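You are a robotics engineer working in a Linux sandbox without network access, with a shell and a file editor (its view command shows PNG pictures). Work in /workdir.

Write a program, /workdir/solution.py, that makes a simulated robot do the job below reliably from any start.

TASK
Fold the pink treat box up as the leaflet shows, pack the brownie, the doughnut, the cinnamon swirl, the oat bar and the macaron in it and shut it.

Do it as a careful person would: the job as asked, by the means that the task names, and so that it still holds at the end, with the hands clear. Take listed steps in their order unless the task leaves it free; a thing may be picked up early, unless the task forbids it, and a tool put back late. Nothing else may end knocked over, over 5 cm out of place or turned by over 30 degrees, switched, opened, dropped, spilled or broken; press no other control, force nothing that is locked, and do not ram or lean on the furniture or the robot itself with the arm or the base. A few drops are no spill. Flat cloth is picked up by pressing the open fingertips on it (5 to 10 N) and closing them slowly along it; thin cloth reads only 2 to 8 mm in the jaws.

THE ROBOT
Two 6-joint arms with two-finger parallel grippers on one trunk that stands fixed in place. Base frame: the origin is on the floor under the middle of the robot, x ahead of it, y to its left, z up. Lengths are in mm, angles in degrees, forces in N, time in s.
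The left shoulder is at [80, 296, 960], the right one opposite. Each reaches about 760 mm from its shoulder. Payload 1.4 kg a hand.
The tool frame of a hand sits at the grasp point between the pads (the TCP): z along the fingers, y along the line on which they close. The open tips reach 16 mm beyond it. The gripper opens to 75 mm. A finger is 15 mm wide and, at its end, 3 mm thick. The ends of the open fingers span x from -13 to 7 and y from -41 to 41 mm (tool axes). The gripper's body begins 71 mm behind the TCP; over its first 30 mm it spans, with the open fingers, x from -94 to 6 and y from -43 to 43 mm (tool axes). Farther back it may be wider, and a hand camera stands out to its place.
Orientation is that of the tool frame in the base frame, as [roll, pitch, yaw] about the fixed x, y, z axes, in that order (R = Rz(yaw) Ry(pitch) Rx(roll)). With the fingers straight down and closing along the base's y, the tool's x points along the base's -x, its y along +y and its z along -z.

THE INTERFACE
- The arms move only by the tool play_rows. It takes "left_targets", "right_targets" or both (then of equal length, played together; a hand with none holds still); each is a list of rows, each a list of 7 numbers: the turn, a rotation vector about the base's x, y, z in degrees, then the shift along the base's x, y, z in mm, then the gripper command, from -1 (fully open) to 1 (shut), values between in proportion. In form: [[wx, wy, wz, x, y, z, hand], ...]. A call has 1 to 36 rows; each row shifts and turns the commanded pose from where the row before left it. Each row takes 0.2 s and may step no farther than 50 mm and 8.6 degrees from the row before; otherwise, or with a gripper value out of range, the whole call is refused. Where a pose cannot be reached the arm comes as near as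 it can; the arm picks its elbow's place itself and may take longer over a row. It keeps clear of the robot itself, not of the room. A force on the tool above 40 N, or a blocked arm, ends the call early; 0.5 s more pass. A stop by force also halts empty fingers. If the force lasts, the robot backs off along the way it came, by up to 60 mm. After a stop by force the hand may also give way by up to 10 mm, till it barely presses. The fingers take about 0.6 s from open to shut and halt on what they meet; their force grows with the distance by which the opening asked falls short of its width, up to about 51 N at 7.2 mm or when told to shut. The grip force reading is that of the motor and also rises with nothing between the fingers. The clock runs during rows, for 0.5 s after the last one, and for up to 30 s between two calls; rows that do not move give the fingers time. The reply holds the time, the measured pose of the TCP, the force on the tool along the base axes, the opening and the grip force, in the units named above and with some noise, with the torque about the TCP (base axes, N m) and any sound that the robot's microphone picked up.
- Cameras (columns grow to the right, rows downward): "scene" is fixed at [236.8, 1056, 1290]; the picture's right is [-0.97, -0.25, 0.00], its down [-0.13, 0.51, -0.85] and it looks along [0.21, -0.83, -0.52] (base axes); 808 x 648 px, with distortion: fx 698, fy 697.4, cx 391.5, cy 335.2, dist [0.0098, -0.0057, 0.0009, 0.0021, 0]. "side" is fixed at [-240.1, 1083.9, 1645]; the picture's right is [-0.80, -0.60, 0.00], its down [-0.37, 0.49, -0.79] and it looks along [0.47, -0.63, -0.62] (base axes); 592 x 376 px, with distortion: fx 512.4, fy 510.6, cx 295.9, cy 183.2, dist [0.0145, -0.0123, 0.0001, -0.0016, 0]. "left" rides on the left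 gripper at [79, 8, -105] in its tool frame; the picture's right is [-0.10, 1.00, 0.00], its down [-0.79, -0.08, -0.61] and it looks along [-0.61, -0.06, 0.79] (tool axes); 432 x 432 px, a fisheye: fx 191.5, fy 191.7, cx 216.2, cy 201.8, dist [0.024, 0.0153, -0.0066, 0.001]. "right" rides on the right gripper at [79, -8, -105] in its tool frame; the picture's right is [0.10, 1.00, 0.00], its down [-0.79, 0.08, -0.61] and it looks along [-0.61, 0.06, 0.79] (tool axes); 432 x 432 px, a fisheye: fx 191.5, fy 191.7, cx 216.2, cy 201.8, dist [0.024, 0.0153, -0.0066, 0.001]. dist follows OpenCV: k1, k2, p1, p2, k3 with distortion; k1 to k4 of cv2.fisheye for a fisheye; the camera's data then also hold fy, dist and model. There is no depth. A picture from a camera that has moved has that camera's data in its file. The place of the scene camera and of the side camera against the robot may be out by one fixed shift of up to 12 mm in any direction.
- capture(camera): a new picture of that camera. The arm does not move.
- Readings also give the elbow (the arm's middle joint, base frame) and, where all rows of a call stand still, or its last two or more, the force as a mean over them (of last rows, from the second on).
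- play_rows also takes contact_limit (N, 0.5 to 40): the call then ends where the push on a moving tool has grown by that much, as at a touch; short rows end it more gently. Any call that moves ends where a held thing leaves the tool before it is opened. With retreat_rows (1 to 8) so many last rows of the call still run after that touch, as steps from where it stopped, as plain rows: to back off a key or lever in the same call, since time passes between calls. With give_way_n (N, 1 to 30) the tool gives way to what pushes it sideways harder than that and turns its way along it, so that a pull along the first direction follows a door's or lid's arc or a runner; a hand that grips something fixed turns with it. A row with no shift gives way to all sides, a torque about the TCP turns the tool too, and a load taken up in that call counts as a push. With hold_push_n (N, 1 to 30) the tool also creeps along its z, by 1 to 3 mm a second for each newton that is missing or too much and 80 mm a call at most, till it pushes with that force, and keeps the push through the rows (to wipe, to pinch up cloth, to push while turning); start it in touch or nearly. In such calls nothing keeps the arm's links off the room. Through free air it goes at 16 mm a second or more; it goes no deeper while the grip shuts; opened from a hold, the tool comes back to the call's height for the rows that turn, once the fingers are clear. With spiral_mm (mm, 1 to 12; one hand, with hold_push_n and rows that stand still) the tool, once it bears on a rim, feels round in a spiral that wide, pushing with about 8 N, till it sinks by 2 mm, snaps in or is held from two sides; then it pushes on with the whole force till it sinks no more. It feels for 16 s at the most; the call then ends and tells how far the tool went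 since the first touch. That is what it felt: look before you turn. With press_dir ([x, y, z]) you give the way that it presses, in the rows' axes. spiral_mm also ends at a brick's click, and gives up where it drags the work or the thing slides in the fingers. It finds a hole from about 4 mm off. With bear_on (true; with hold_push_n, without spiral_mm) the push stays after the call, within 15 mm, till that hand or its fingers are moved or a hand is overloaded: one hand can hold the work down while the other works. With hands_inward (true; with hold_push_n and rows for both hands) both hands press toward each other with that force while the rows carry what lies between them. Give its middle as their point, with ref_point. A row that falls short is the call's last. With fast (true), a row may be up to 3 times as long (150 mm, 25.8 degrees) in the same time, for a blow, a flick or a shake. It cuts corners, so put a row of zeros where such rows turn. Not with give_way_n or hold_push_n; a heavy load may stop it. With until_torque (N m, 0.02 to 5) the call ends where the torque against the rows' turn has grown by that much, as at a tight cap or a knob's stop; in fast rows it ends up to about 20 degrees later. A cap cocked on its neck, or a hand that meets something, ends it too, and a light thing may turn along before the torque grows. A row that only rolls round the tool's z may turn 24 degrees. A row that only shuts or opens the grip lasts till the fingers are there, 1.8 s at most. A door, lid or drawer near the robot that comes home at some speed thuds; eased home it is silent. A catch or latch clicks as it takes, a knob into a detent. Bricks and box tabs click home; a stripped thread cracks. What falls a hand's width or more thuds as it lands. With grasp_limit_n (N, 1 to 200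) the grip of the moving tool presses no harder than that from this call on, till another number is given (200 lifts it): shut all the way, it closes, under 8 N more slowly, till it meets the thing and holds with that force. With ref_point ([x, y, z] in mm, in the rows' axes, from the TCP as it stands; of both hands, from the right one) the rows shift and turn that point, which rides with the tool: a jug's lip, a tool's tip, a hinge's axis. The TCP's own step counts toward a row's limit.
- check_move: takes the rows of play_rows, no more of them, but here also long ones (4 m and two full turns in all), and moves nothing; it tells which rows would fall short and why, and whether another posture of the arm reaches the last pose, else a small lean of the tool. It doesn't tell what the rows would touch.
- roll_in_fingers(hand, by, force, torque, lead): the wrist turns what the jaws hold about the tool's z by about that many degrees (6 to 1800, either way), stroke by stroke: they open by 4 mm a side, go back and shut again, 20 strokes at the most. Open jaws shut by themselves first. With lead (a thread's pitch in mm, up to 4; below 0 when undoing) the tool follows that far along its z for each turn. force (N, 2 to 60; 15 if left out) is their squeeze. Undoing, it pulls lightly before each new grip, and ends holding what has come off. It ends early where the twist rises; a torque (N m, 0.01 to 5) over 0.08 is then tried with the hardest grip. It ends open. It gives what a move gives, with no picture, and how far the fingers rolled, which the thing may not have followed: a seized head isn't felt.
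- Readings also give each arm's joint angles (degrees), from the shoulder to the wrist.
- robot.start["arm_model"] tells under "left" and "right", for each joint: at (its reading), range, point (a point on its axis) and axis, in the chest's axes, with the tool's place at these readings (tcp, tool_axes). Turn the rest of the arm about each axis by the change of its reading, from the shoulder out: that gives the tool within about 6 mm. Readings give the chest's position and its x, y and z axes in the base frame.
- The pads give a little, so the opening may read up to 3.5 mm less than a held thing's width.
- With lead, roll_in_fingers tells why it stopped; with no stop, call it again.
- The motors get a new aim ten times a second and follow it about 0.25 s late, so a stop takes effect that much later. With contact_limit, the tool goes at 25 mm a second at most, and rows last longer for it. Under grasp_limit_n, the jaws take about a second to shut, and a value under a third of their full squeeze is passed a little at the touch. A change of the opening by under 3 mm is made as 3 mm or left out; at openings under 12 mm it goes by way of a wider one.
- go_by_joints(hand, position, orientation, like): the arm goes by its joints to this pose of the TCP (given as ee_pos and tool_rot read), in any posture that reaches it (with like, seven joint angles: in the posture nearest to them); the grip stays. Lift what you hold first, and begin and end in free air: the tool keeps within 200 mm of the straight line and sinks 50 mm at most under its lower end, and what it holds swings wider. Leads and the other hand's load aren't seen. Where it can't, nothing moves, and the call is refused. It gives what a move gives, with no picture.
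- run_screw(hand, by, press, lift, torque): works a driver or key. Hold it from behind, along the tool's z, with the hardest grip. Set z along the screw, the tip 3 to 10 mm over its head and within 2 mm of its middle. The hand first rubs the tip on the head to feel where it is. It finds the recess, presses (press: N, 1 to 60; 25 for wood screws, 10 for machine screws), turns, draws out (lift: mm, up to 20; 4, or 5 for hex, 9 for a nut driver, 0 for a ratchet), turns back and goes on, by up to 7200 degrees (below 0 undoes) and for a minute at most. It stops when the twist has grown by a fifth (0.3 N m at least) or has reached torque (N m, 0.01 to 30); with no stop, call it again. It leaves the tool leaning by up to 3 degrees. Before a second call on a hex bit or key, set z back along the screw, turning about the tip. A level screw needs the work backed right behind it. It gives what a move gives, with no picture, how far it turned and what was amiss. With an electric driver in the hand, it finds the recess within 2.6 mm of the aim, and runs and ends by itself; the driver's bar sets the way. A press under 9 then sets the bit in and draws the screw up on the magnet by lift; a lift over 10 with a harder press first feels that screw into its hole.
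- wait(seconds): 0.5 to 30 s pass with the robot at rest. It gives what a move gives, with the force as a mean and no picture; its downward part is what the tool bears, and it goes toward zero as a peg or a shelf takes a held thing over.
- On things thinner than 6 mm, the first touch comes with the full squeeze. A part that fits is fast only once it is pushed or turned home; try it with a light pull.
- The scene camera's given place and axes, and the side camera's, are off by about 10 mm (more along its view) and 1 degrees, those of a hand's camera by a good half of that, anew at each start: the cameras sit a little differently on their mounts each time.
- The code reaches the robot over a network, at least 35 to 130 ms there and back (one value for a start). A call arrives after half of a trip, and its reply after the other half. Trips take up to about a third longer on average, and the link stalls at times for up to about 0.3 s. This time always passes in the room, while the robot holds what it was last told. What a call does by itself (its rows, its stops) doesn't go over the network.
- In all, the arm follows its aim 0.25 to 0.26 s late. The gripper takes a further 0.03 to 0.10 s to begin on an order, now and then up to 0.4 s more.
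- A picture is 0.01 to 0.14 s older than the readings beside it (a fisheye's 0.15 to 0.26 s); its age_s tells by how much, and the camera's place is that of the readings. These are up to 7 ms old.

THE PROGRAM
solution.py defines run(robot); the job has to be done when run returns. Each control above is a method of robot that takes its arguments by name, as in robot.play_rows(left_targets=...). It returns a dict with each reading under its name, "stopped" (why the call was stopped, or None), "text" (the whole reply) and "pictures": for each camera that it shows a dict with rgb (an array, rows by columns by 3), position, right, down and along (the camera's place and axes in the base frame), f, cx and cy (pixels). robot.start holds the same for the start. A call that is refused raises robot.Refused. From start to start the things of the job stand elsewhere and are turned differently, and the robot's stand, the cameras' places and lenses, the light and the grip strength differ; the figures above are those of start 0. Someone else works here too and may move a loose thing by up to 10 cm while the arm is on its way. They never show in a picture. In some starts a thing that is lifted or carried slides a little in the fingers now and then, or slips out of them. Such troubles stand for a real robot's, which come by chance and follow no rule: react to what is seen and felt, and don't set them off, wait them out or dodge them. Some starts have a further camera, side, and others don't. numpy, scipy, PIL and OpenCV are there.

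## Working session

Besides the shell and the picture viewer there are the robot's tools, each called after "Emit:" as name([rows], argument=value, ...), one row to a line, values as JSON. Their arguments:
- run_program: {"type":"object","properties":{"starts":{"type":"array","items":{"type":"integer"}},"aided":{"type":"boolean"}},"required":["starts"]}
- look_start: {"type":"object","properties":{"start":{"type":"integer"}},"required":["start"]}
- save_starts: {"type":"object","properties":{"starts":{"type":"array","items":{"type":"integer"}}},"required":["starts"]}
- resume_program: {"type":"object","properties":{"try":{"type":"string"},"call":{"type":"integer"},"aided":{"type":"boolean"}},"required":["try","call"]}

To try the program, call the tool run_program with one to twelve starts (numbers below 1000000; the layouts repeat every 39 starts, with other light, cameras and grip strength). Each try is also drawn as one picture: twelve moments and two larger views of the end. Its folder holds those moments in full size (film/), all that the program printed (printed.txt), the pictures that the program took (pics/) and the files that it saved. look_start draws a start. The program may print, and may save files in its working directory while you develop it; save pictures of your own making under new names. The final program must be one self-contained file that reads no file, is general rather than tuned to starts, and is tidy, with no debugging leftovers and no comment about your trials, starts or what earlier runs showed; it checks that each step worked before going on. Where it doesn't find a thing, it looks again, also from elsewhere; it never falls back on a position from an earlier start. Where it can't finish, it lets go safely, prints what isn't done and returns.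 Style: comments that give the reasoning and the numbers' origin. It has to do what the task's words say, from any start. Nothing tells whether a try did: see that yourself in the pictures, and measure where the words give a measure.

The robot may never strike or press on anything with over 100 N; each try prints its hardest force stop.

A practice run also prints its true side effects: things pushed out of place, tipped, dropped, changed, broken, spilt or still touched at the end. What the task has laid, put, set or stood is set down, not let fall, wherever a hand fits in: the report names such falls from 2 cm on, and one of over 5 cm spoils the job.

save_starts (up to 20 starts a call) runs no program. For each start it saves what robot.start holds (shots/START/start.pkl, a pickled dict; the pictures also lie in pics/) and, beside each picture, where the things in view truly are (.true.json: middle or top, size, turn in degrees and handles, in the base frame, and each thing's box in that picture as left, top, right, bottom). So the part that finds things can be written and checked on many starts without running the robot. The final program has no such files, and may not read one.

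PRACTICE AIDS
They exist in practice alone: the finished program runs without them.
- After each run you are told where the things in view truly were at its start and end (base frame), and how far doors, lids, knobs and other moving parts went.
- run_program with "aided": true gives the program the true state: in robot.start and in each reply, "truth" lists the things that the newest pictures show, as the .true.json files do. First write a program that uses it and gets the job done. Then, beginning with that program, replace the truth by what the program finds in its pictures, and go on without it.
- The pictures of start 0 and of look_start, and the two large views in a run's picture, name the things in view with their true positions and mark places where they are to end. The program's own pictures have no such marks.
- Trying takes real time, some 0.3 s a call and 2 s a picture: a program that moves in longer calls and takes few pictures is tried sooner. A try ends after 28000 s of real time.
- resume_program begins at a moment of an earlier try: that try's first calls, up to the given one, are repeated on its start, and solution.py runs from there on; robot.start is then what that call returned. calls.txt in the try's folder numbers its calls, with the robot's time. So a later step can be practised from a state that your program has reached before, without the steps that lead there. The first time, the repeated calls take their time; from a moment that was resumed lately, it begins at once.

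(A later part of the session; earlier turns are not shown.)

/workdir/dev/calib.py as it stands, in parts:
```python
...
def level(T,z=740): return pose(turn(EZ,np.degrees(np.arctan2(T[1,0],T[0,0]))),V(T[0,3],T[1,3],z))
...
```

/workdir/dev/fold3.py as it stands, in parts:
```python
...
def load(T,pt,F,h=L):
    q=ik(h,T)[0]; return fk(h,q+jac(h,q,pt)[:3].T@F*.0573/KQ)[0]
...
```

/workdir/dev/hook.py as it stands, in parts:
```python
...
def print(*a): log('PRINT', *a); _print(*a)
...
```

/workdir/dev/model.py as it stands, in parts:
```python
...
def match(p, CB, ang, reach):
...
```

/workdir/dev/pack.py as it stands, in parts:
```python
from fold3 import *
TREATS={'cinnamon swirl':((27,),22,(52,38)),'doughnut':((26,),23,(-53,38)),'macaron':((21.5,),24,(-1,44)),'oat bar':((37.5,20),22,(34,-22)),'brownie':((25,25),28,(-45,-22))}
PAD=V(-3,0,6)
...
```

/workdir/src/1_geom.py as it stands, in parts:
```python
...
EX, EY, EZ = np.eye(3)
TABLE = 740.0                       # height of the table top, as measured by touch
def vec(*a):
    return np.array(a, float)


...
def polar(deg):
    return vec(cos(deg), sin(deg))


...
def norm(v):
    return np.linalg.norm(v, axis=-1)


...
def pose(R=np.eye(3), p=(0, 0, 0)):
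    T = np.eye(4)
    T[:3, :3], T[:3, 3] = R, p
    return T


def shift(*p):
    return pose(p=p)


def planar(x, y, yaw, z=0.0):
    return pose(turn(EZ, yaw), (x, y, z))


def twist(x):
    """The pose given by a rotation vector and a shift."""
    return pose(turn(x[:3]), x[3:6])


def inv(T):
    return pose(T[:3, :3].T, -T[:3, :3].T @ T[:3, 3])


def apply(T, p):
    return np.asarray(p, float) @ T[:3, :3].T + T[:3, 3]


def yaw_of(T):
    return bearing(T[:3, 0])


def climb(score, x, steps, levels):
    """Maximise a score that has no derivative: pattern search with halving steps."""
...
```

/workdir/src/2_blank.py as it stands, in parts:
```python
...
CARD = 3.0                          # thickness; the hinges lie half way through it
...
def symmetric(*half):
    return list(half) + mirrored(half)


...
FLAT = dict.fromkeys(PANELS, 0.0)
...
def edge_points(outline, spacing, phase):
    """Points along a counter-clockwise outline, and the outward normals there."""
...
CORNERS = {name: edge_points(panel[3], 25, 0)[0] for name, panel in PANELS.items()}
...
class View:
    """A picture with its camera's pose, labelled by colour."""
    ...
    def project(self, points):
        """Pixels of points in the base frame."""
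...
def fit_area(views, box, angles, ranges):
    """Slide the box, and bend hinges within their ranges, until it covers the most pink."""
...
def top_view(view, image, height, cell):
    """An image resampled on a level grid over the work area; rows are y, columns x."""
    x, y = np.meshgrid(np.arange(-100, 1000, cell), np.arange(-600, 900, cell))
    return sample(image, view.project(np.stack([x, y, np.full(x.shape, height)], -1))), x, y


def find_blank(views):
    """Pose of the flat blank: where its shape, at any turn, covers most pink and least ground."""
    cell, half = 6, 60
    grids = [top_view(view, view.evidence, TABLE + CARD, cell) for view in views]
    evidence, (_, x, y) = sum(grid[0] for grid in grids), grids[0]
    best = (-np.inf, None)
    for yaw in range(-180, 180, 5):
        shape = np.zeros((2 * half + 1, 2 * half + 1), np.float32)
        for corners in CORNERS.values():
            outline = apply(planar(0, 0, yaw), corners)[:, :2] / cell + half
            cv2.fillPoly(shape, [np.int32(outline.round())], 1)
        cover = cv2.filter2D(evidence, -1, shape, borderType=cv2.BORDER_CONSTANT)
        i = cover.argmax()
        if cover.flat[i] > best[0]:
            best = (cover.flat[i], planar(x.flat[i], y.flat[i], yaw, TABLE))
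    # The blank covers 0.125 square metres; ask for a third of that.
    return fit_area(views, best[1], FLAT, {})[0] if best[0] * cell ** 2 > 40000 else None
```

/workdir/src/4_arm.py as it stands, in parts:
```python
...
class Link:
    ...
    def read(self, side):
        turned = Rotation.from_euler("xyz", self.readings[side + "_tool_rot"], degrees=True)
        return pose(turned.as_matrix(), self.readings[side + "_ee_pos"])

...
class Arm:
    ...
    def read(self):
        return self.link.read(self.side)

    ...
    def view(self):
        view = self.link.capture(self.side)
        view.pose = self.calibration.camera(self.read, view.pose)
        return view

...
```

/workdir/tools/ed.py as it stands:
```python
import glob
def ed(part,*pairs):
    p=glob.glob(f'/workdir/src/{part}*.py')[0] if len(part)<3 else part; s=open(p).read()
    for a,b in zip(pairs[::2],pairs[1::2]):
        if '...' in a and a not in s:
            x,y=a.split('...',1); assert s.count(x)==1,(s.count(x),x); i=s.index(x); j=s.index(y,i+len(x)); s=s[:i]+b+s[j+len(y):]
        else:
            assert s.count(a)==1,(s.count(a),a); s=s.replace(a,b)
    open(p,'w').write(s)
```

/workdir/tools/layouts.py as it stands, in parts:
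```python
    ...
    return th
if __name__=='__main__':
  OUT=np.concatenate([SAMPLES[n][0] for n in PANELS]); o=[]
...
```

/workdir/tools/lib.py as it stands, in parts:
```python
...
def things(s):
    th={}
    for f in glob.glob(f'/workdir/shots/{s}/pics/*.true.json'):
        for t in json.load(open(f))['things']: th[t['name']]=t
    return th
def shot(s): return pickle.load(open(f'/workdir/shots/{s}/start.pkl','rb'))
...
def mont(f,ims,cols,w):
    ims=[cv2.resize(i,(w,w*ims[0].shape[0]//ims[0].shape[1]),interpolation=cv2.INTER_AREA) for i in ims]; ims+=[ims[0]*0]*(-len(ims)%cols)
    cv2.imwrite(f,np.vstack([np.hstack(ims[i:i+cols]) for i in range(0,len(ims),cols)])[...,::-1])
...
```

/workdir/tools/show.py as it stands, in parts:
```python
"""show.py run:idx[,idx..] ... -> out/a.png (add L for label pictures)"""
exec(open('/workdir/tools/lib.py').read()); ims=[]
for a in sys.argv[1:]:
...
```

View /workdir/out/a.png

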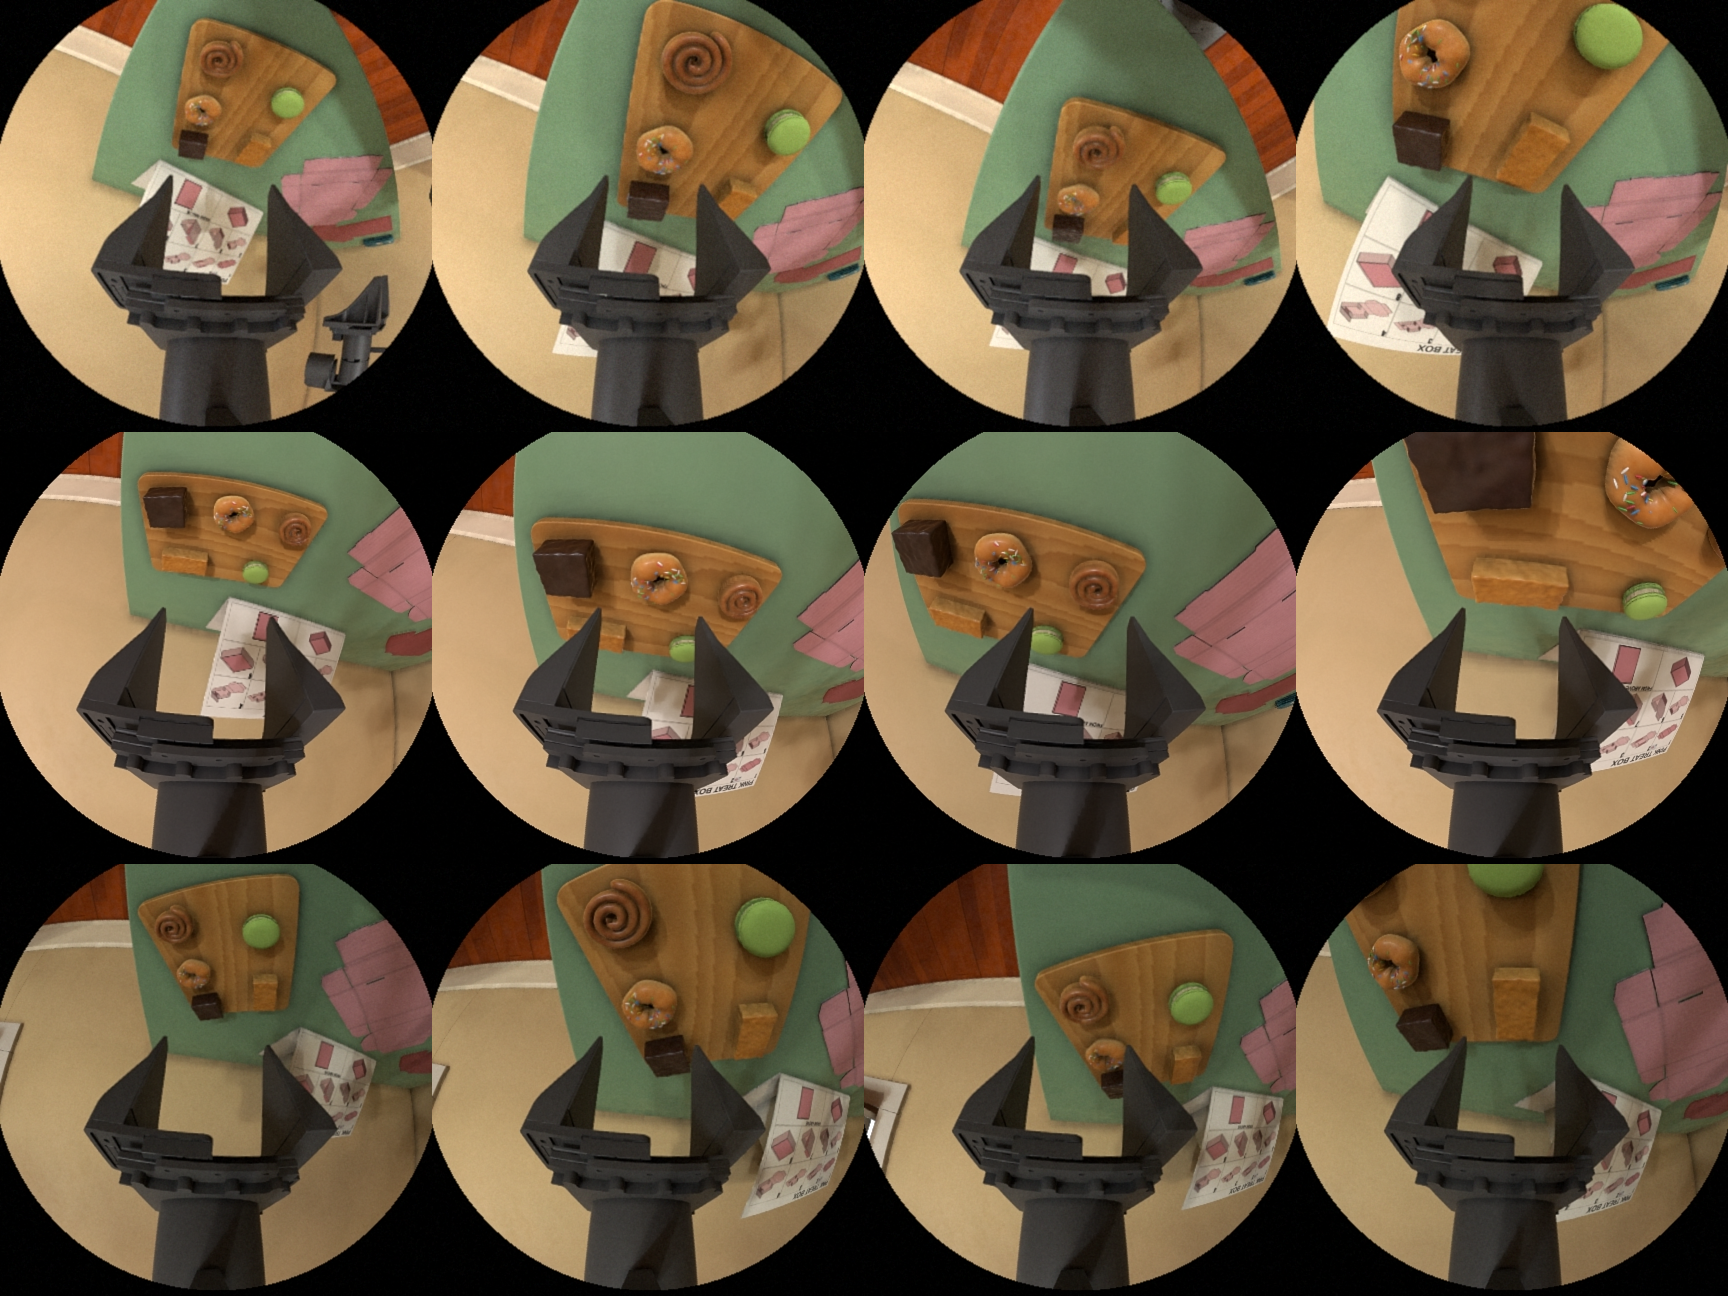

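```bash
cd /workdir && cat > /tmp/a.py <<'E'
exec(open('/workdir/tools/lib.py').read())
ims=[]
def g(a,s): return np.uint8(np.clip(128+128*a/s,0,255))[...,None].repeat(3,2)
for s,i in ((0,4),(16,0),(28,4),(15,0)):
    th,out=pickle.load(open(f'runs/092_start{s}/treats.pkl','rb')); v=View(out[i]['pic']); 
    rgb=cv2.GaussianBlur(v.rgb,(0,0),1.2); f=np.dstack([np.log(rgb[...,0]/rgb[...,1]),np.log(rgb[...,2]/rgb[...,1]),np.log(rgb.sum(2))])
    m=(v.blue<-.55)&(abs(v.red)<.15); f-=np.median(f[m],0)
    ims+=[a[:230] for a in (v.data['rgb'],g(f[...,0],.15),g(f[...,1],.3),g(f[...,2],.4))]
mont('/workdir/out/a.png',ims,4,432)
E
python3 /tmp/a.py
```

```text
(no output)
```

View /workdir/out/a.png

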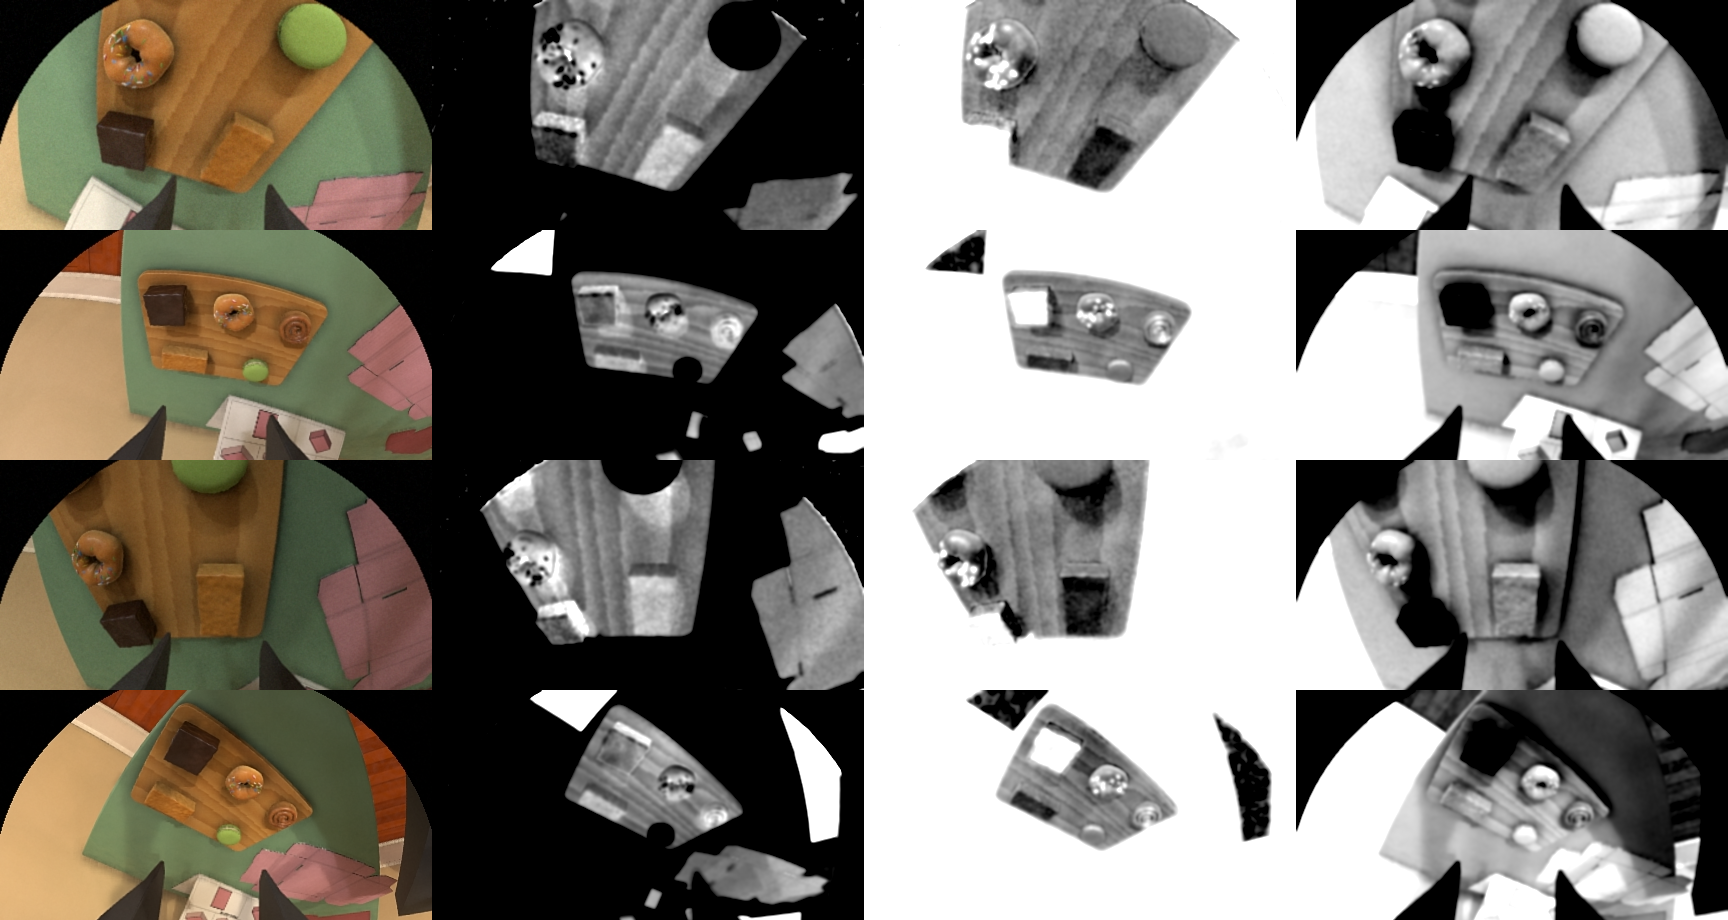

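```bash
cd /workdir && python3 - <<'E'
exec(open('/workdir/tools/ed.py').read())
s=open('src/2_blank.py').read(); i=s.index('def find_blank')
s=s[:i]+'''def match(views, images, height, cell, outlines, yaws):
    """Where a level shape covers the most of the views' images: (x, y, yaw), and that sum."""
    grids = [top_view(view, image, height, cell) for view, image in zip(views, images)]
    total, (_, x, y) = sum(grid[0] for grid in grids), grids[0]
    half, found = int(norm(np.concatenate(outlines)).max() / cell) + 1, []
    for yaw in yaws:
        shape = np.zeros((2 * half + 1, 2 * half + 1), np.float32)
        for outline in outlines:
            cells = apply(planar(0, 0, yaw), outline)[:, :2] / cell + half
            cv2.fillPoly(shape, [np.int32(cells.round())], 1)
        cover = cv2.filter2D(total, -1, shape, borderType=cv2.BORDER_CONSTANT)
        i = cover.argmax()
        found.append((vec(x.flat[i], y.flat[i], yaw), cover.flat[i] * cell ** 2))
    return max(found, key=lambda fit: fit[1])


def find_blank(views):
    """Pose of the flat blank: where its shape, at any turn, covers most pink and least ground."""
    place, cover = match(views, [view.evidence for view in views], TABLE + CARD, 6,
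                         list(CORNERS.values()), range(-180, 180, 5))
    # The blank covers 0.125 square metres; ask for a third of that.
    return fit_area(views, planar(*place, TABLE), FLAT, {})[0] if cover > 40000 else None

'''
open('src/2_blank.py','w').write(s)
E
cat > src/8a_treats.py <<'E'


# ----------------------------------------------------------------------- finding the treats

BOARD, BOARD_HEIGHT = vec(95, 125), 12.0            # half sizes and thickness of the serving board
# Log red/green, blue/green and brightness, less the board's: their means and spreads as measured
# in pictures.  A thing with several colours has several rows.
COLOURS = [
    ("brownie", (0.0, 0.36, -0.95), (0.08, 0.16, 0.18)),
    ("doughnut", (0.07, 0.04, 0.12), (0.04, 0.08, 0.14)),
    ("cinnamon swirl", (0.10, 0.13, -0.3), (0.05, 0.09, 0.15)),
    ("oat bar", (0.06, -0.17, 0.06), (0.025, 0.06, 0.08)),
    ("macaron", (-0.54, 0.01, 0.2), (0.07, 0.1, 0.2)),
    ("board", (0.0, 0.0, 0.0), (0.025, 0.05, 0.12)),
    ("board", (0.04, -0.12, -0.3), (0.03, 0.08, 0.13)),
    ("table", (-0.56, 0.4, 0.0), (0.07, 0.1, 0.25)),
    ("card", (0.0, 0.7, 0.2), (0.08, 0.1, 0.3)),
    ("robot", (-0.4, 0.65, -0.8), (0.1, 0.12, 0.35)),
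    ("unknown", (-0.1, 0.2, -0.1), (0.3, 0.4, 0.6))]


def footprint(half, z=0.0):
    """Outline of a disc (one half size) or a rectangle (two)."""
    if len(half) == 1:
        return np.array([(*half[0] * polar(angle), z) for angle in range(0, 360, 20)])
    return edge_points(symmetric(half * vec(1, -1), half), 15, 0)[0] + z * EZ


def classify(view):
    """For each thing, an image of the chance that a pixel shows it."""
    colour = np.dstack([view.red, view.blue, np.log(view.rgb.sum(axis=2))])
    colour = cv2.GaussianBlur(colour, (0, 0), 1)
    wood = colour[(view.blue < -0.5) & (np.abs(view.red) < 0.15)]
    colour -= np.median(wood, axis=0) if len(wood) > 3000 else (0, -0.7, 0.6)
    view.colour = colour
    chances = {}
    for name, mean, spread in COLOURS:
        distance = np.float32(((colour - mean) / spread) ** 2).sum(axis=2)
        chances[name] = chances.get(name, 0) + (1 + distance / 8) ** -5.5 / float(np.prod(spread))
    total = sum(chances.values())
    return {name: chance / total for name, chance in chances.items()}


class Treat:
    """A treat: its size, the heights between which it shows its colour, its place in the box."""

    def __init__(self, name, half, height, coloured, slot):
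        self.name, self.half, self.height, self.slot = name, half, height, slot
        self.hull = np.concatenate([footprint(half, z) for z in coloured])
        self.width, self.pose = 2 * half[-1], None
        self.symmetry = 15 if len(half) == 1 else 90 if half[0] == half[1] else 180

    def find(self, view, chances, level):
        """Its pose, given the level of what lies under any place, and how well it shows (0 to 1)."""
        evidence = 2 * chances[self.name] - 1 + chances["unknown"] + chances["robot"]

        def covered(place):
            pixels = view.project(apply(planar(*place, z), self.hull))
            hull = cv2.convexHull(np.int32(16 * pixels))
            return cv2.fillConvexPoly(np.zeros(evidence.shape, np.uint8), hull, 1, shift=4) > 0

        place, _ = match([view], [evidence], TABLE + BOARD_HEIGHT + self.hull[:, 2].mean(), 4,
                         [footprint(self.half)], range(0, self.symmetry, 15))
        z = level(place)
        place, _ = climb(lambda place: evidence[covered(place)].sum(), place,
                         (4, 4, 6 * (len(self.half) - 1)), 4)
        mask = covered(place)
        return planar(*place, z), chances[self.name][mask].sum() / (mask.sum() + 30)


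TREATS = [("cinnamon swirl", (27,), 22, (6, 16), (52, 38)),
          ("doughnut", (26,), 23, (8, 16), (-53, 38)),
          ("macaron", (21.5,), 24, (4, 20), (-1, 44)),
          ("oat bar", (37.5, 20), 22, (22,), (34, -22)),
          ("brownie", (25, 25), 28, (0, 28), (-45, -22))]
E
cat > tools/tv.py <<'E'
exec(open('/workdir/tools/lib.py').read())
np.set_printoptions(precision=2)
TR=[Treat(*t) for t in TREATS]
def data():
    for d in sorted(glob.glob('/workdir/runs/092_*')):
        th,out=pickle.load(open(d+'/treats.pkl','rb'))
        for o in out: yield d[-2:]+o['tag'][:3],View(o['pic']),th,o['tag']
def draw(v,res):
    im=np.ascontiguousarray(v.data['rgb']).copy()
    for t,(T,q) in zip(TR,res):
        cv2.polylines(im,[cv2.convexHull(np.int32(16*v.project(apply(T,t.hull))))],True,(0,0,255) if q>.3 else (255,255,255),1,cv2.LINE_AA,4)
        cv2.putText(im,t.name[0],tuple(np.int32(v.project(T[:3,3]))),0,.5,(255,255,255))
    return im
PAL={'brownie':(90,0,0),'doughnut':(255,128,0),'cinnamon swirl':(255,0,0),'oat bar':(255,255,0),'macaron':(0,255,0),'board':(60,60,160),'table':(0,80,0),'card':(255,150,255),'robot':(0,0,0),'unknown':(255,255,255)}
def lab(ch): return np.uint8(sum(ch[n][...,None]*vec(*PAL[n]) for n in ch))
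if __name__=='__main__':
    ims=[]; S={t.name:[] for t in TR}
    for tag,v,th,n in data():
        t0=time.time(); ch=classify(v); res=[t.find(v,ch,lambda p:752) for t in TR]
        e=np.array([T[:2,3]-th[t.name]['centre'][:2] for t,(T,q) in zip(TR,res)]); e-=np.median(e,0)
        print(tag,' '.join(f"{'*'*(t.name==n)}{t.name[0]}{q:.2f}/{norm(x):.0f}"+(f"/{(yaw_of(T)-th[t.name]['yaw']+45)%90-45:.0f}" if len(t.half)==2 else '') for t,(T,q),x in zip(TR,res,e)))
        if n=='survey': ims+=[draw(v,res)[:230],lab(ch)[:230]]
    print(time.time()-t0); mont('/workdir/out/a.png',ims,4,432)
E
python3 tools/tv.py
```

```text
t0sur c0.54/1 d0.37/6 m0.91/4 o0.86/11/1 b0.66/11/0
t0bro c0.00/712 d0.00/450 m0.06/6 o0.90/4/1 *b0.80/11/-1
t0dou c0.54/0 *d0.00/449 m0.90/4 o0.57/10/1 b0.61/13/0
t0cin *c0.47/0 d0.42/8 m0.88/4 o0.00/470/40 b0.54/14/1
t0oat c0.00/697 d0.00/296 m0.90/0 *o0.84/4/2 b0.67/2/-10
t0mac c0.42/494 d0.35/13 *m0.93/6 o0.59/4/1 b0.50/486/42
15sur c0.09/234 d0.47/96 m0.79/14 o0.67/10/-8 b0.70/2/-1
15bro c0.07/175 d0.55/0 m0.00/542 o0.61/109/-8 *b0.59/927/8
15dou c0.18/262 *d0.36/0 m0.79/96 o0.55/97/-9 b0.69/457/-16
15cin *c0.19/222 d0.00/347 m0.70/199 o0.49/198/-3 b0.68/435/-4
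15oat c0.01/289 d0.00/427 m0.85/0 *o0.77/12/-6 b0.57/841/-1
15mac c0.38/353 d0.00/28 *m0.89/12 o0.55/2/-13 b0.26/1122/-28
16sur c0.53/12 d0.00/503 m0.84/8 o0.71/1/0 b0.72/11/-1
16bro c0.41/0 d0.00/459 m0.85/18 o0.67/30/-6 *b0.81/33/0
16dou c0.51/6 *d0.00/880 m0.82/30 o0.30/23/-4 b0.69/24/-6
16cin *c0.56/2 d0.00/345 m0.89/26 o0.65/21/-4 b0.51/21/2
16oat c0.00/41 d0.00/59 m0.95/68 *o0.92/28/0 b0.94/3/-1
16mac c0.48/19 d0.38/38 *m0.97/20 o0.81/28/-4 b0.09/505/-36
28sur c0.45/3 d0.41/7 m0.85/8 o0.71/49/-2 b0.65/1/-11
28bro c0.01/120 d0.00/626 m0.00/139 o0.71/49/0 *b0.70/0/-5
28dou c0.01/84 *d0.00/389 m0.86/7 o0.73/47/-4 b0.69/0/1
28cin *c0.03/232 d0.00/353 m0.83/55 o0.00/319/-10 b0.59/447/-22
28oat c0.00/331 d0.00/588 m0.82/45 *o0.75/29/-3 b0.59/39/-20
28mac c0.01/99 d0.34/5 *m0.84/1 o0.73/0/-4 b0.74/586/-43
33sur c0.03/252 d0.42/13 m0.68/18 o0.55/2/-3 b0.64/2/-2
33bro c0.07/245 d0.40/94 m0.69/42 o0.00/313/8 *b0.75/34/1
33dou c0.09/169 *d0.00/171 m0.82/257 o0.00/25/-22 b0.84/250/-2
33cin *c0.09/227 d0.00/191 m0.76/118 o0.00/254/23 b0.84/104/-2
33oat c0.39/29 d0.39/129 m0.60/32 *o0.00/616/-22 b0.53/9/-8
33mac c0.46/17 d0.00/340 *m0.88/2 o0.53/39/-12 b0.27/1/10
t5sur c0.16/319 d0.39/9 m0.69/19 o0.56/2/4 b0.63/2/-0
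t5bro c0.11/250 d0.45/118 m0.58/66 o0.00/272/33 *b0.65/42/0
t5dou c0.27/33 *d0.00/305 m0.81/8 o0.61/47/2 b0.77/6/-0
t5cin *c0.49/68 d0.00/701 m0.92/77 o0.00/546/-27 b0.54/690/41
t5oat c0.28/13 d0.36/12 m0.55/3 *o0.00/849/33 b0.52/27/-2
t5mac c0.46/18 d0.00/464 *m0.90/2 o0.64/10/4 b0.36/685/-25
0.2623629570007324
```

View /workdir/out/a.png

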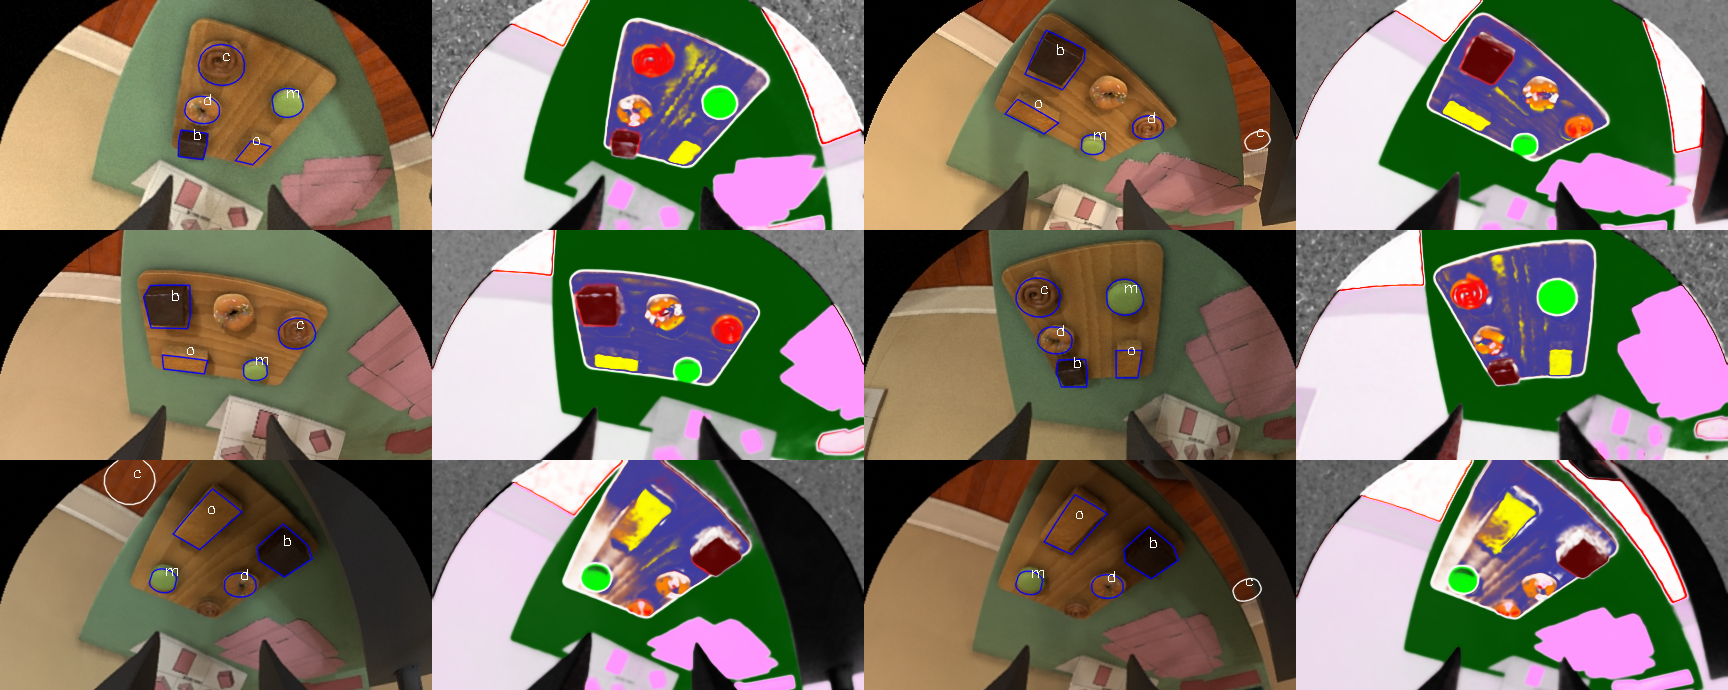

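```bash
cd /workdir && cat > tools/tlabel.py <<'E'
__name__='x'; exec(open('/workdir/tools/tv.py').read())
def hull(v,P): return cv2.fillConvexPoly(np.zeros(v.pink.shape,np.uint8),cv2.convexHull(np.int32(16*v.project(P))),1,shift=4)
def TT(t,h): return planar(*t['centre'][:2],t['yaw'],t['centre'][2]-h/2)
BH=np.r_[footprint(BOARD,0),footprint(BOARD,12)]
def items():
    for tag,v,th,n in data():
        th=dict(th)
        if tag[:2]=='28' and n not in ('oat bar','macaron'): th['oat bar']=dict(centre=[548,-148,763],yaw=-158)
        yield tag,v,th,n
    for s in range(39):
        th=things(s)
        if 'serving board' in th: yield f's{s}',View(shot(s)['pictures']['right']),th,'start'
out=[]
for tag,v,th,n in items():
    ch=classify(v); B=TT(th['serving board'],12); P0=v.pose.copy(); c=shift(*B[:3,3])
    parts=[(apply(B,BH),np.float32(sum(ch[k] for k in list(ch)[:6])-ch['table']-ch['card']))]+[(apply(TT(th[t.name],t.height),t.hull),np.float32(2*ch[t.name]-1+ch['robot'])) for t in (TR[2],TR[4])]
    def sc(x):
        v.pose=c@twist(x)@inv(c)@P0; s=0
        for P,e in parts: m=hull(v,P); s+=cv2.mean(e,m)[0]*cv2.countNonZero(m)
        return s-3*np.sum(np.square(x[:3]))
    x,_=climb(sc,np.zeros(6),vec(2,2,2,10,10,10),5); sc(x)
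    out.append(dict(tag=tag,pic=v.data,pose=v.pose,th=th,n=n))
pickle.dump(out,open('/workdir/out/tlab.pkl','wb')); print(len(out))
ims=[]
for o in out[::5][:12]:
    v=View(o['pic']); v.pose=o['pose']; ims.append(draw(v,[(TT(o['th'][t.name],t.height),1) for t in TR])[:260])
mont('/workdir/out/a.png',ims,4,432)
E
python3 tools/tlabel.py
```

```text
61
```

View /workdir/out/a.png

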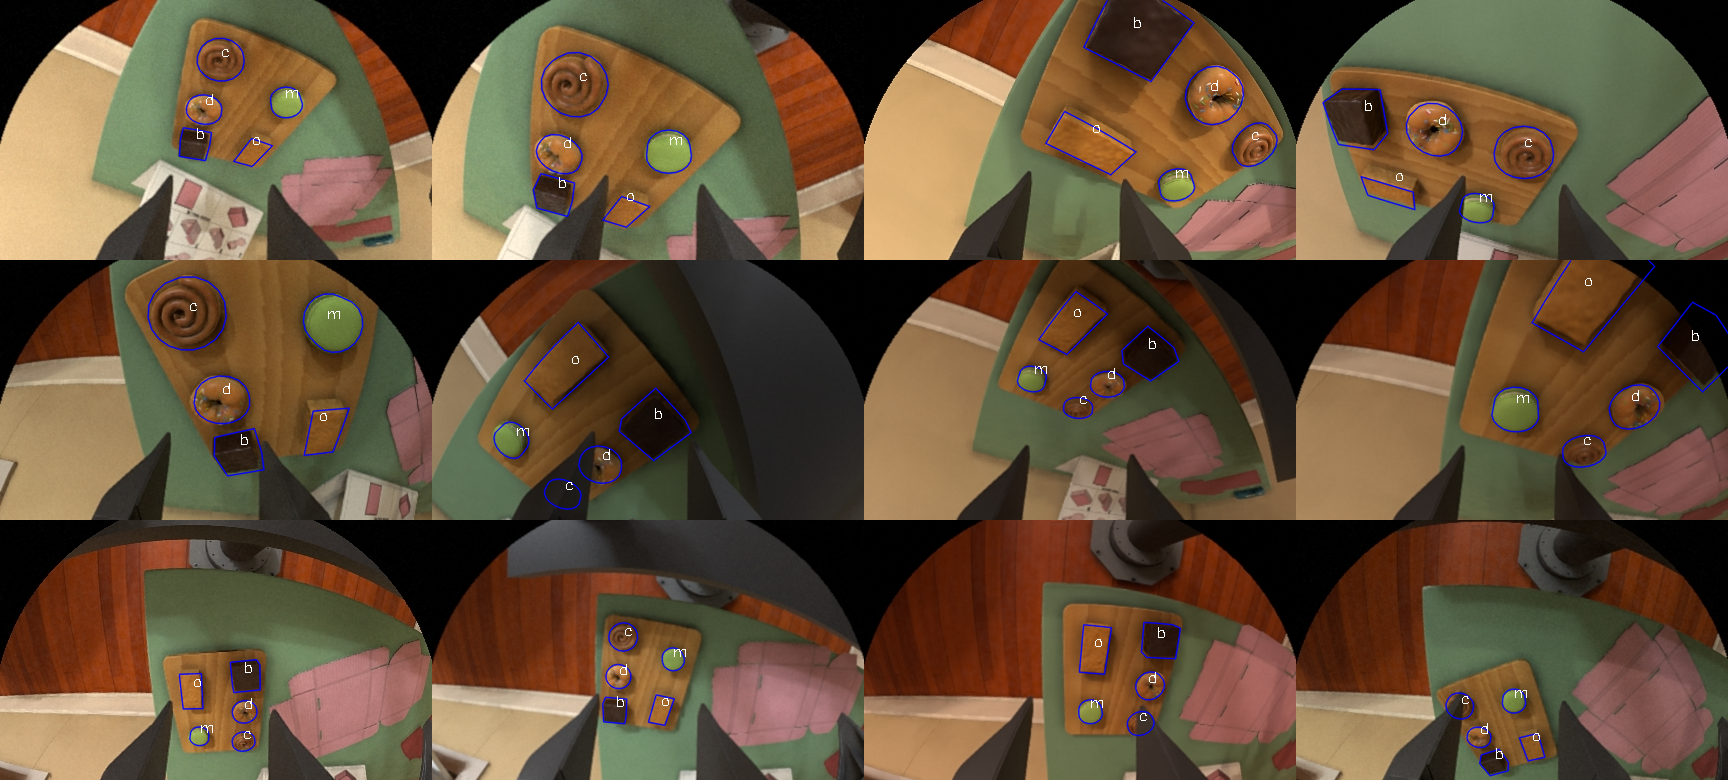

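```bash
cd /workdir && python3 - <<'E'
exec(open('/workdir/tools/ed.py').read())
s=open('src/8a_treats.py').read(); i=s.index('def classify'); j=s.index('class Treat:')
s=s[:i]+'''def covered(view, points):
    """Mask of the convex hull of points in the base frame."""
    hull = cv2.convexHull(np.int32(16 * view.project(points)))
    return cv2.fillConvexPoly(np.zeros(view.pink.shape, np.uint8), hull, 1, shift=4) > 0


def features(view):
    light = np.log(view.rgb.sum(axis=2))
    colour = cv2.GaussianBlur(np.dstack([view.red, view.blue, light]), (0, 0), 1)
    slope = np.hypot(*map(norm, np.gradient(colour, axis=(0, 1))))
    grain = cv2.medianBlur(np.uint8(np.minimum(1000 * slope, 255)), 9)
    colour = np.dstack([colour, np.log(np.float32(grain) + 5)])
    wood = (view.blue < -0.45) & (np.abs(view.red) < 0.13)
    colour -= np.median(colour[wood], axis=0) if wood.sum() > 3000 else (0, -0.7, 0.6, 3)
    for limits in ((0.12, 0.25, 0.5, 0.4), (0.04, 0.09, 0.2, 0.4)):
        plain = np.float32((np.abs(colour) < limits).all(axis=2))
        colour -= (cv2.blur(colour * plain[..., None], (91, 91))
                   / (cv2.blur(plain, (91, 91)) + 0.03)[..., None])
    return colour


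def classify(view):
    """For each thing, an image of the chance that a pixel shows it."""
    colour, chances = features(view), {}
    for name, mean, spread in COLOURS:
        distance = np.float32(((colour - mean) / spread) ** 2).sum(axis=2)
        chances[name] = chances.get(name, 0) + (1 + distance / 8) ** -6 / float(np.prod(spread))
    total = sum(chances.values())
    return {name: chance / total for name, chance in chances.items()}


'''+s[j:]
open('src/8a_treats.py','w').write(s)
E
cat > tools/tfit.py <<'E'
__name__='x'; exec(open('/workdir/tools/tv.py').read())
def TT(t,h): return planar(*t['centre'][:2],t['yaw'],t['centre'][2]-h/2)
S={n:[] for n in list(PAL)[:9]}; rng=np.random.default_rng(0); k3=np.ones((3,3),np.uint8)
def labelled():
    for o in pickle.load(open('/workdir/out/tlab.pkl','rb')):
        v=View(o['pic']); v.pose=o['pose']; yield o,v
med=[]
for o,v in labelled():
    f=features(v); th=o['th']; light=np.log(v.rgb.max(2)); rob=(v.red<-.25)&(v.blue>-.25)&(v.ground<.2)&(light<-.7); ok=cv2.erode(np.uint8(~rob&(light>-2.6)),k3)>0
    full=np.zeros(ok.shape,bool); M={}
    for t in TR:
        T=TT(th[t.name],t.height); M[t.name]=(cv2.erode(np.uint8(covered(v,apply(T,t.hull))),k3)>0)&ok
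        full|=covered(v,apply(T,np.r_[footprint(t.half,0 if len(t.half)>1 else 5),t.hull]))
    B=TT(th['serving board'],12); bm=covered(v,apply(B,footprint(BOARD-3,12)))
    M['board']=bm&ok&(cv2.dilate(np.uint8(full),k3)==0); near=covered(v,apply(B,footprint(BOARD+80,0)))
    M['table']=(v.table>.7)&near&~bm&~full; M['card']=v.pink>.8; M['robot']=rob&(light>-2.3)&~full
    for n,m in M.items():
        if m.sum()>150: S[n].append(rng.choice(f[m],300))
def em(X,k):
    best=None
    for rep in range(4 if k>1 else 1):
        mu=rng.choice(X,k); sd=np.tile(X.std(0),(k,1))
        for it in range(60):
            d=(((X[:,None]-mu)/sd)**2).sum(2); p=(1+d/8)**-6/sd.prod(1); r=p/p.sum(1,keepdims=True); w=r*12/(8+d)
            mu=w.T@X/w.sum(0)[:,None]; sd=np.sqrt((w[...,None]*(X[:,None]-mu)**2).sum(0)/r.sum(0)[:,None])
        L=np.log(p.sum(1)).mean()
        if best is None or L>best[0]: best=(L,mu,sd)
    return best[1:]
rows=[]
for n,X in S.items():
    for mu,sd in zip(*em(np.concatenate(X),{'board':3,'doughnut':2}.get(n,1))):
        rows.append(f'    ("{n}", ({", ".join(f"{x:.2f}" for x in mu)}), ({", ".join(f"{x:.2g}" for x in sd)})),\n')
print(''.join(rows))
s=open('/workdir/src/8a_treats.py').read(); i=s.index('COLOURS = [\n')+12; j=s.index(')]\n',i)
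open('/workdir/src/8a_treats.py','w').write(s[:i]+''.join(rows).replace('-0.00','0.00')+'    ("unknown", (-0.1, 0.2, -0.1, 0.5), (0.3, 0.4, 0.6, 1)'+s[j:])
E
python3 tools/tfit.py && python3 - <<'E'
s=open('/workdir/src/8a_treats.py').read(); i=s.index('        evidence = 2 * chances'); j=s.index('\n\nTREATS')
s=s[:i]+'''        chance = chances[self.name]
        place, _ = match([view], [chance], TABLE + BOARD_HEIGHT + self.hull[:, 2].mean(), 4,
                         [footprint(self.half)], range(0, self.symmetry, 15))
        z, evidence = level(place), chance - 0.4 * (1 - chances["robot"])

        def mask(place):
            return covered(view, apply(planar(*place, z), self.hull))

        place, _ = climb(lambda place: evidence[mask(place)].sum(), place,
                         (4, 4, 6 * (len(self.half) - 1)), 4)
        return planar(*place, z), chance[mask(place)].sum() / (mask(place).sum() + 30)
'''+s[j:]
open('/workdir/src/8a_treats.py','w').write(s)
E
cat > tools/teval.py <<'E'
__name__='x'; exec(open('/workdir/tools/tv.py').read())
def TT(t,h): return planar(*t['centre'][:2],t['yaw'],t['centre'][2]-h/2)
ims=[]; E={t.name:[] for t in TR}; bad=[]
for o in pickle.load(open('/workdir/out/tlab.pkl','rb')):
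    v=View(o['pic']); v.pose=o['pose']; th=o['th']; ch=classify(v); res=[t.find(v,ch,lambda p:752) for t in TR]; show=False
    for t,(T,q) in zip(TR,res):
        G=TT(th[t.name],t.height); m=covered(v,apply(G,t.hull)); px=v.project(apply(G,t.hull))
        vis=m.sum()>100 and ch['robot'][m].mean()<.08 and norm(px-(216,202)).max()<215 and px.min()>0
        e=norm((T-G)[:2,3]); a=(yaw_of(T)-yaw_of(G)+t.symmetry/2)%t.symmetry-t.symmetry/2 if len(t.half)==2 else 0
        c2=dict(ch); c2[t.name]=ch[t.name]*(cv2.dilate(np.uint8(m),np.ones((9,9)))==0); q2=t.find(v,c2,lambda p:752)[1]
        if vis:
            E[t.name].append((e,abs(a),q,q2))
            if e>6 or abs(a)>12 or q2>.35 or q<.4: print(o['tag'],t.name,f'{e:.0f} {a:.0f} q{q:.2f} false{q2:.2f}'); show=True
    if show and len(ims)<12: ims+=[draw(v,res)[:260],lab(ch)[:260]]
for n,e in E.items(): print(n,len(e),'med',np.median(e,0),'p95',np.percentile(e,95,0),'qmin',np.min(e,0)[2].round(2))
if ims: mont('/workdir/out/a.png',ims,4,432)
E
python3 tools/teval.py
```

```text
    ("brownie", (0.00, 0.30, -0.82, 0.49), (0.091, 0.18, 0.21, 0.64)),
    ("doughnut", (0.07, -0.02, 0.06, 0.65), (0.035, 0.077, 0.17, 0.35)),
    ("doughnut", (-0.05, 0.19, 0.14, 0.89), (0.056, 0.1, 0.21, 0.34)),
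    ("cinnamon swirl", (0.06, 0.08, -0.19, 0.65), (0.063, 0.11, 0.17, 0.4)),
    ("oat bar", (0.06, -0.13, 0.06, -0.02), (0.028, 0.076, 0.085, 0.43)),
    ("macaron", (-0.51, 0.01, 0.21, 0.22), (0.049, 0.062, 0.13, 0.62)),
    ("board", (0.01, -0.05, -0.22, 0.53), (0.049, 0.095, 0.17, 0.39)),
    ("board", (-0.02, 0.04, 0.08, -0.26), (0.013, 0.026, 0.061, 0.34)),
    ("board", (0.01, -0.01, -0.01, -0.18), (0.012, 0.024, 0.063, 0.29)),
    ("table", (-0.56, 0.40, 0.03, -0.76), (0.026, 0.04, 0.17, 0.64)),
    ("card", (-0.00, 0.69, 0.29, -0.57), (0.045, 0.052, 0.17, 0.74)),
    ("robot", (-0.32, 0.66, -0.55, -0.15), (0.032, 0.061, 0.22, 0.77)),

t0bro brownie 1 -2 q0.71 false0.62
t0dou brownie 365 21 q0.66 false0.66
t0cin brownie 2 3 q0.55 false0.61
t0oat brownie 3 -8 q0.73 false0.46
t0mac doughnut 5 0 q0.66 false0.51
t0mac oat bar 6 1 q0.59 false0.05
t0mac brownie 381 -24 q0.54 false0.54
15sur cinnamon swirl 12 0 q0.32 false0.07
15sur doughnut 1 0 q0.76 false0.40
15sur macaron 7 0 q0.75 false0.01
15sur brownie 2 -1 q0.73 false0.50
15bro cinnamon swirl 13 0 q0.25 false0.07
15bro brownie 3 5 q0.75 false0.62
15dou doughnut 2 0 q0.70 false0.39
15dou macaron 7 0 q0.70 false0.01
15dou brownie 426 -28 q0.78 false0.78
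15cin cinnamon swirl 14 0 q0.37 false0.11
15cin doughnut 3 0 q0.60 false0.43
15cin macaron 7 0 q0.68 false0.01
15oat cinnamon swirl 9 0 q0.37 false0.08
15oat doughnut 686 0 q0.50 false0.50
15oat oat bar 6 0 q0.72 false0.05
15mac cinnamon swirl 11 0 q0.36 false0.07
16sur cinnamon swirl 6 0 q0.45 false0.10
16bro cinnamon swirl 7 0 q0.38 false0.09
16bro brownie 0 2 q0.80 false0.39
16dou cinnamon swirl 11 0 q0.39 false0.12
16dou brownie 1 -1 q0.74 false0.69
16cin cinnamon swirl 13 0 q0.41 false0.13
16cin doughnut 1011 0 q0.21 false0.21
16cin oat bar 7 -15 q0.49 false0.03
16cin brownie 8 5 q0.57 false0.56
16oat macaron 19 0 q0.74 false0.05
16mac oat bar 8 4 q0.49 false0.00
28sur doughnut 1202 0 q0.35 false0.35
28sur brownie 2 -8 q0.69 false0.45
28bro doughnut 6 0 q0.49 false0.16
28bro brownie 2 -2 q0.80 false0.63
28dou cinnamon swirl 4 0 q0.37 false0.12
28dou oat bar 6 -0 q0.68 false0.00
28dou brownie 2 -4 q0.73 false0.62
28cin cinnamon swirl 6 0 q0.40 false0.11
28cin doughnut 1190 0 q0.39 false0.39
28oat doughnut 1135 0 q0.35 false0.35
28oat oat bar 56 0 q0.65 false0.52
28oat brownie 555 -17 q0.78 false0.78
28mac cinnamon swirl 7 0 q0.37 false0.11
33bro oat bar 6 -4 q0.28 false0.00
33dou oat bar 4 -7 q0.17 false0.01
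33dou brownie 4 -2 q0.76 false0.55
33cin oat bar 6 5 q0.16 false0.00
33cin brownie 2 -2 q0.80 false0.57
33oat cinnamon swirl 12 0 q0.36 false0.00
33oat macaron 12 0 q0.66 false0.00
33oat brownie 7 -17 q0.56 false0.31
33mac cinnamon swirl 9 0 q0.40 false0.04
t5sur cinnamon swirl 5 0 q0.34 false0.00
t5bro cinnamon swirl 13 0 q0.24 false0.00
t5bro macaron 18 0 q0.69 false0.01
t5bro oat bar 9 3 q0.23 false0.01
t5bro brownie 792 -22 q0.75 false0.75
t5dou cinnamon swirl 7 0 q0.28 false0.06
t5dou brownie 4 2 q0.78 false0.65
t5cin cinnamon swirl 6 0 q0.41 false0.09
t5cin doughnut 860 0 q0.21 false0.21
t5oat cinnamon swirl 9 0 q0.40 false0.00
t5oat macaron 21 0 q0.63 false0.01
t5oat brownie 10 -15 q0.58 false0.72
t5mac cinnamon swirl 7 0 q0.37 false0.00
s2 cinnamon swirl 4 0 q0.35 false0.19
s2 doughnut 869 0 q0.36 false0.36
s2 macaron 9 0 q0.63 false0.03
s2 brownie 501 -8 q0.76 false0.76
s3 cinnamon swirl 6 0 q0.48 false0.00
s3 brownie 1 -10 q0.66 false0.53
s4 cinnamon swirl 4 0 q0.31 false0.00
s4 doughnut 5 0 q0.49 false0.37
s4 macaron 9 0 q0.53 false0.05
s4 oat bar 12 3 q0.38 false0.21
s5 cinnamon swirl 7 0 q0.46 false0.14
s5 oat bar 5 5 q0.37 false0.07
s5 brownie 0 2 q0.84 false0.72
s6 cinnamon swirl 4 0 q0.36 false0.04
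s6 doughnut 855 0 q0.34 false0.34
s6 brownie 596 -38 q0.70 false0.70
s9 cinnamon swirl 5 0 q0.26 false0.11
s9 oat bar 11 5 q0.78 false0.03
s9 brownie 6 -17 q0.56 false0.44
s10 cinnamon swirl 5 0 q0.34 false0.13
s10 macaron 7 0 q0.66 false0.04
s10 brownie 3 8 q0.79 false0.46
s11 cinnamon swirl 11 0 q0.34 false0.10
s11 oat bar 8 -1 q0.69 false0.07
s11 brownie 583 -12 q0.79 false0.79
s12 brownie 5 5 q0.68 false0.54
s13 cinnamon swirl 10 0 q0.33 false0.03
s13 oat bar 6 -6 q0.85 false0.06
s14 brownie 5 0 q0.69 false0.45
s20 cinnamon swirl 3 0 q0.37 false0.09
s20 brownie 3 12 q0.72 false0.52
s21 brownie 3 9 q0.76 false0.44
s22 doughnut 2 0 q0.65 false0.35
s22 brownie 666 -40 q0.72 false0.72
s23 brownie 0 -2 q0.77 false0.42
s25 brownie 1 -4 q0.84 false0.41
s26 cinnamon swirl 12 0 q0.39 false0.08
s26 brownie 3 2 q0.78 false0.53
s27 cinnamon swirl 8 0 q0.50 false0.12
s27 oat bar 4 -5 q0.36 false0.09
s27 brownie 1 6 q0.63 false0.46
s28 doughnut 7 0 q0.66 false0.29
s28 oat bar 6 -1 q0.67 false0.10
s28 brownie 1 -17 q0.65 false0.69
s29 cinnamon swirl 6 0 q0.35 false0.02
s29 macaron 7 0 q0.72 false0.05
s29 brownie 704 18 q0.74 false0.74
s31 cinnamon swirl 8 0 q0.36 false0.14
s31 oat bar 6 -7 q0.61 false0.07
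s31 brownie 4 10 q0.76 false0.73
s33 cinnamon swirl 9 0 q0.47 false0.16
s33 doughnut 1 0 q0.73 false0.44
s36 brownie 4 7 q0.78 false0.58
s38 cinnamon swirl 8 0 q0.42 false0.16
s38 doughnut 2 0 q0.57 false0.36
s38 brownie 1 2 q0.80 false0.53
cinnamon swirl 46 med [6.56 0.   0.38 0.09] p95 [12.73  0.    0.5   0.16] qmin 0.24
doughnut 54 med [3.2  0.   0.64 0.28] p95 [1054.41    0.      0.75    0.43] qmin 0.21
macaron 55 med [3.61 0.   0.76 0.03] p95 [13.95  0.    0.9   0.09] qmin 0.53
oat bar 50 med [4.47 3.   0.66 0.07] p95 [9.72 7.55 0.77 0.16] qmin 0.16
brownie 49 med [2.83 5.25 0.74 0.54] p95 [638.13  26.4    0.81   0.77] qmin 0.54
```

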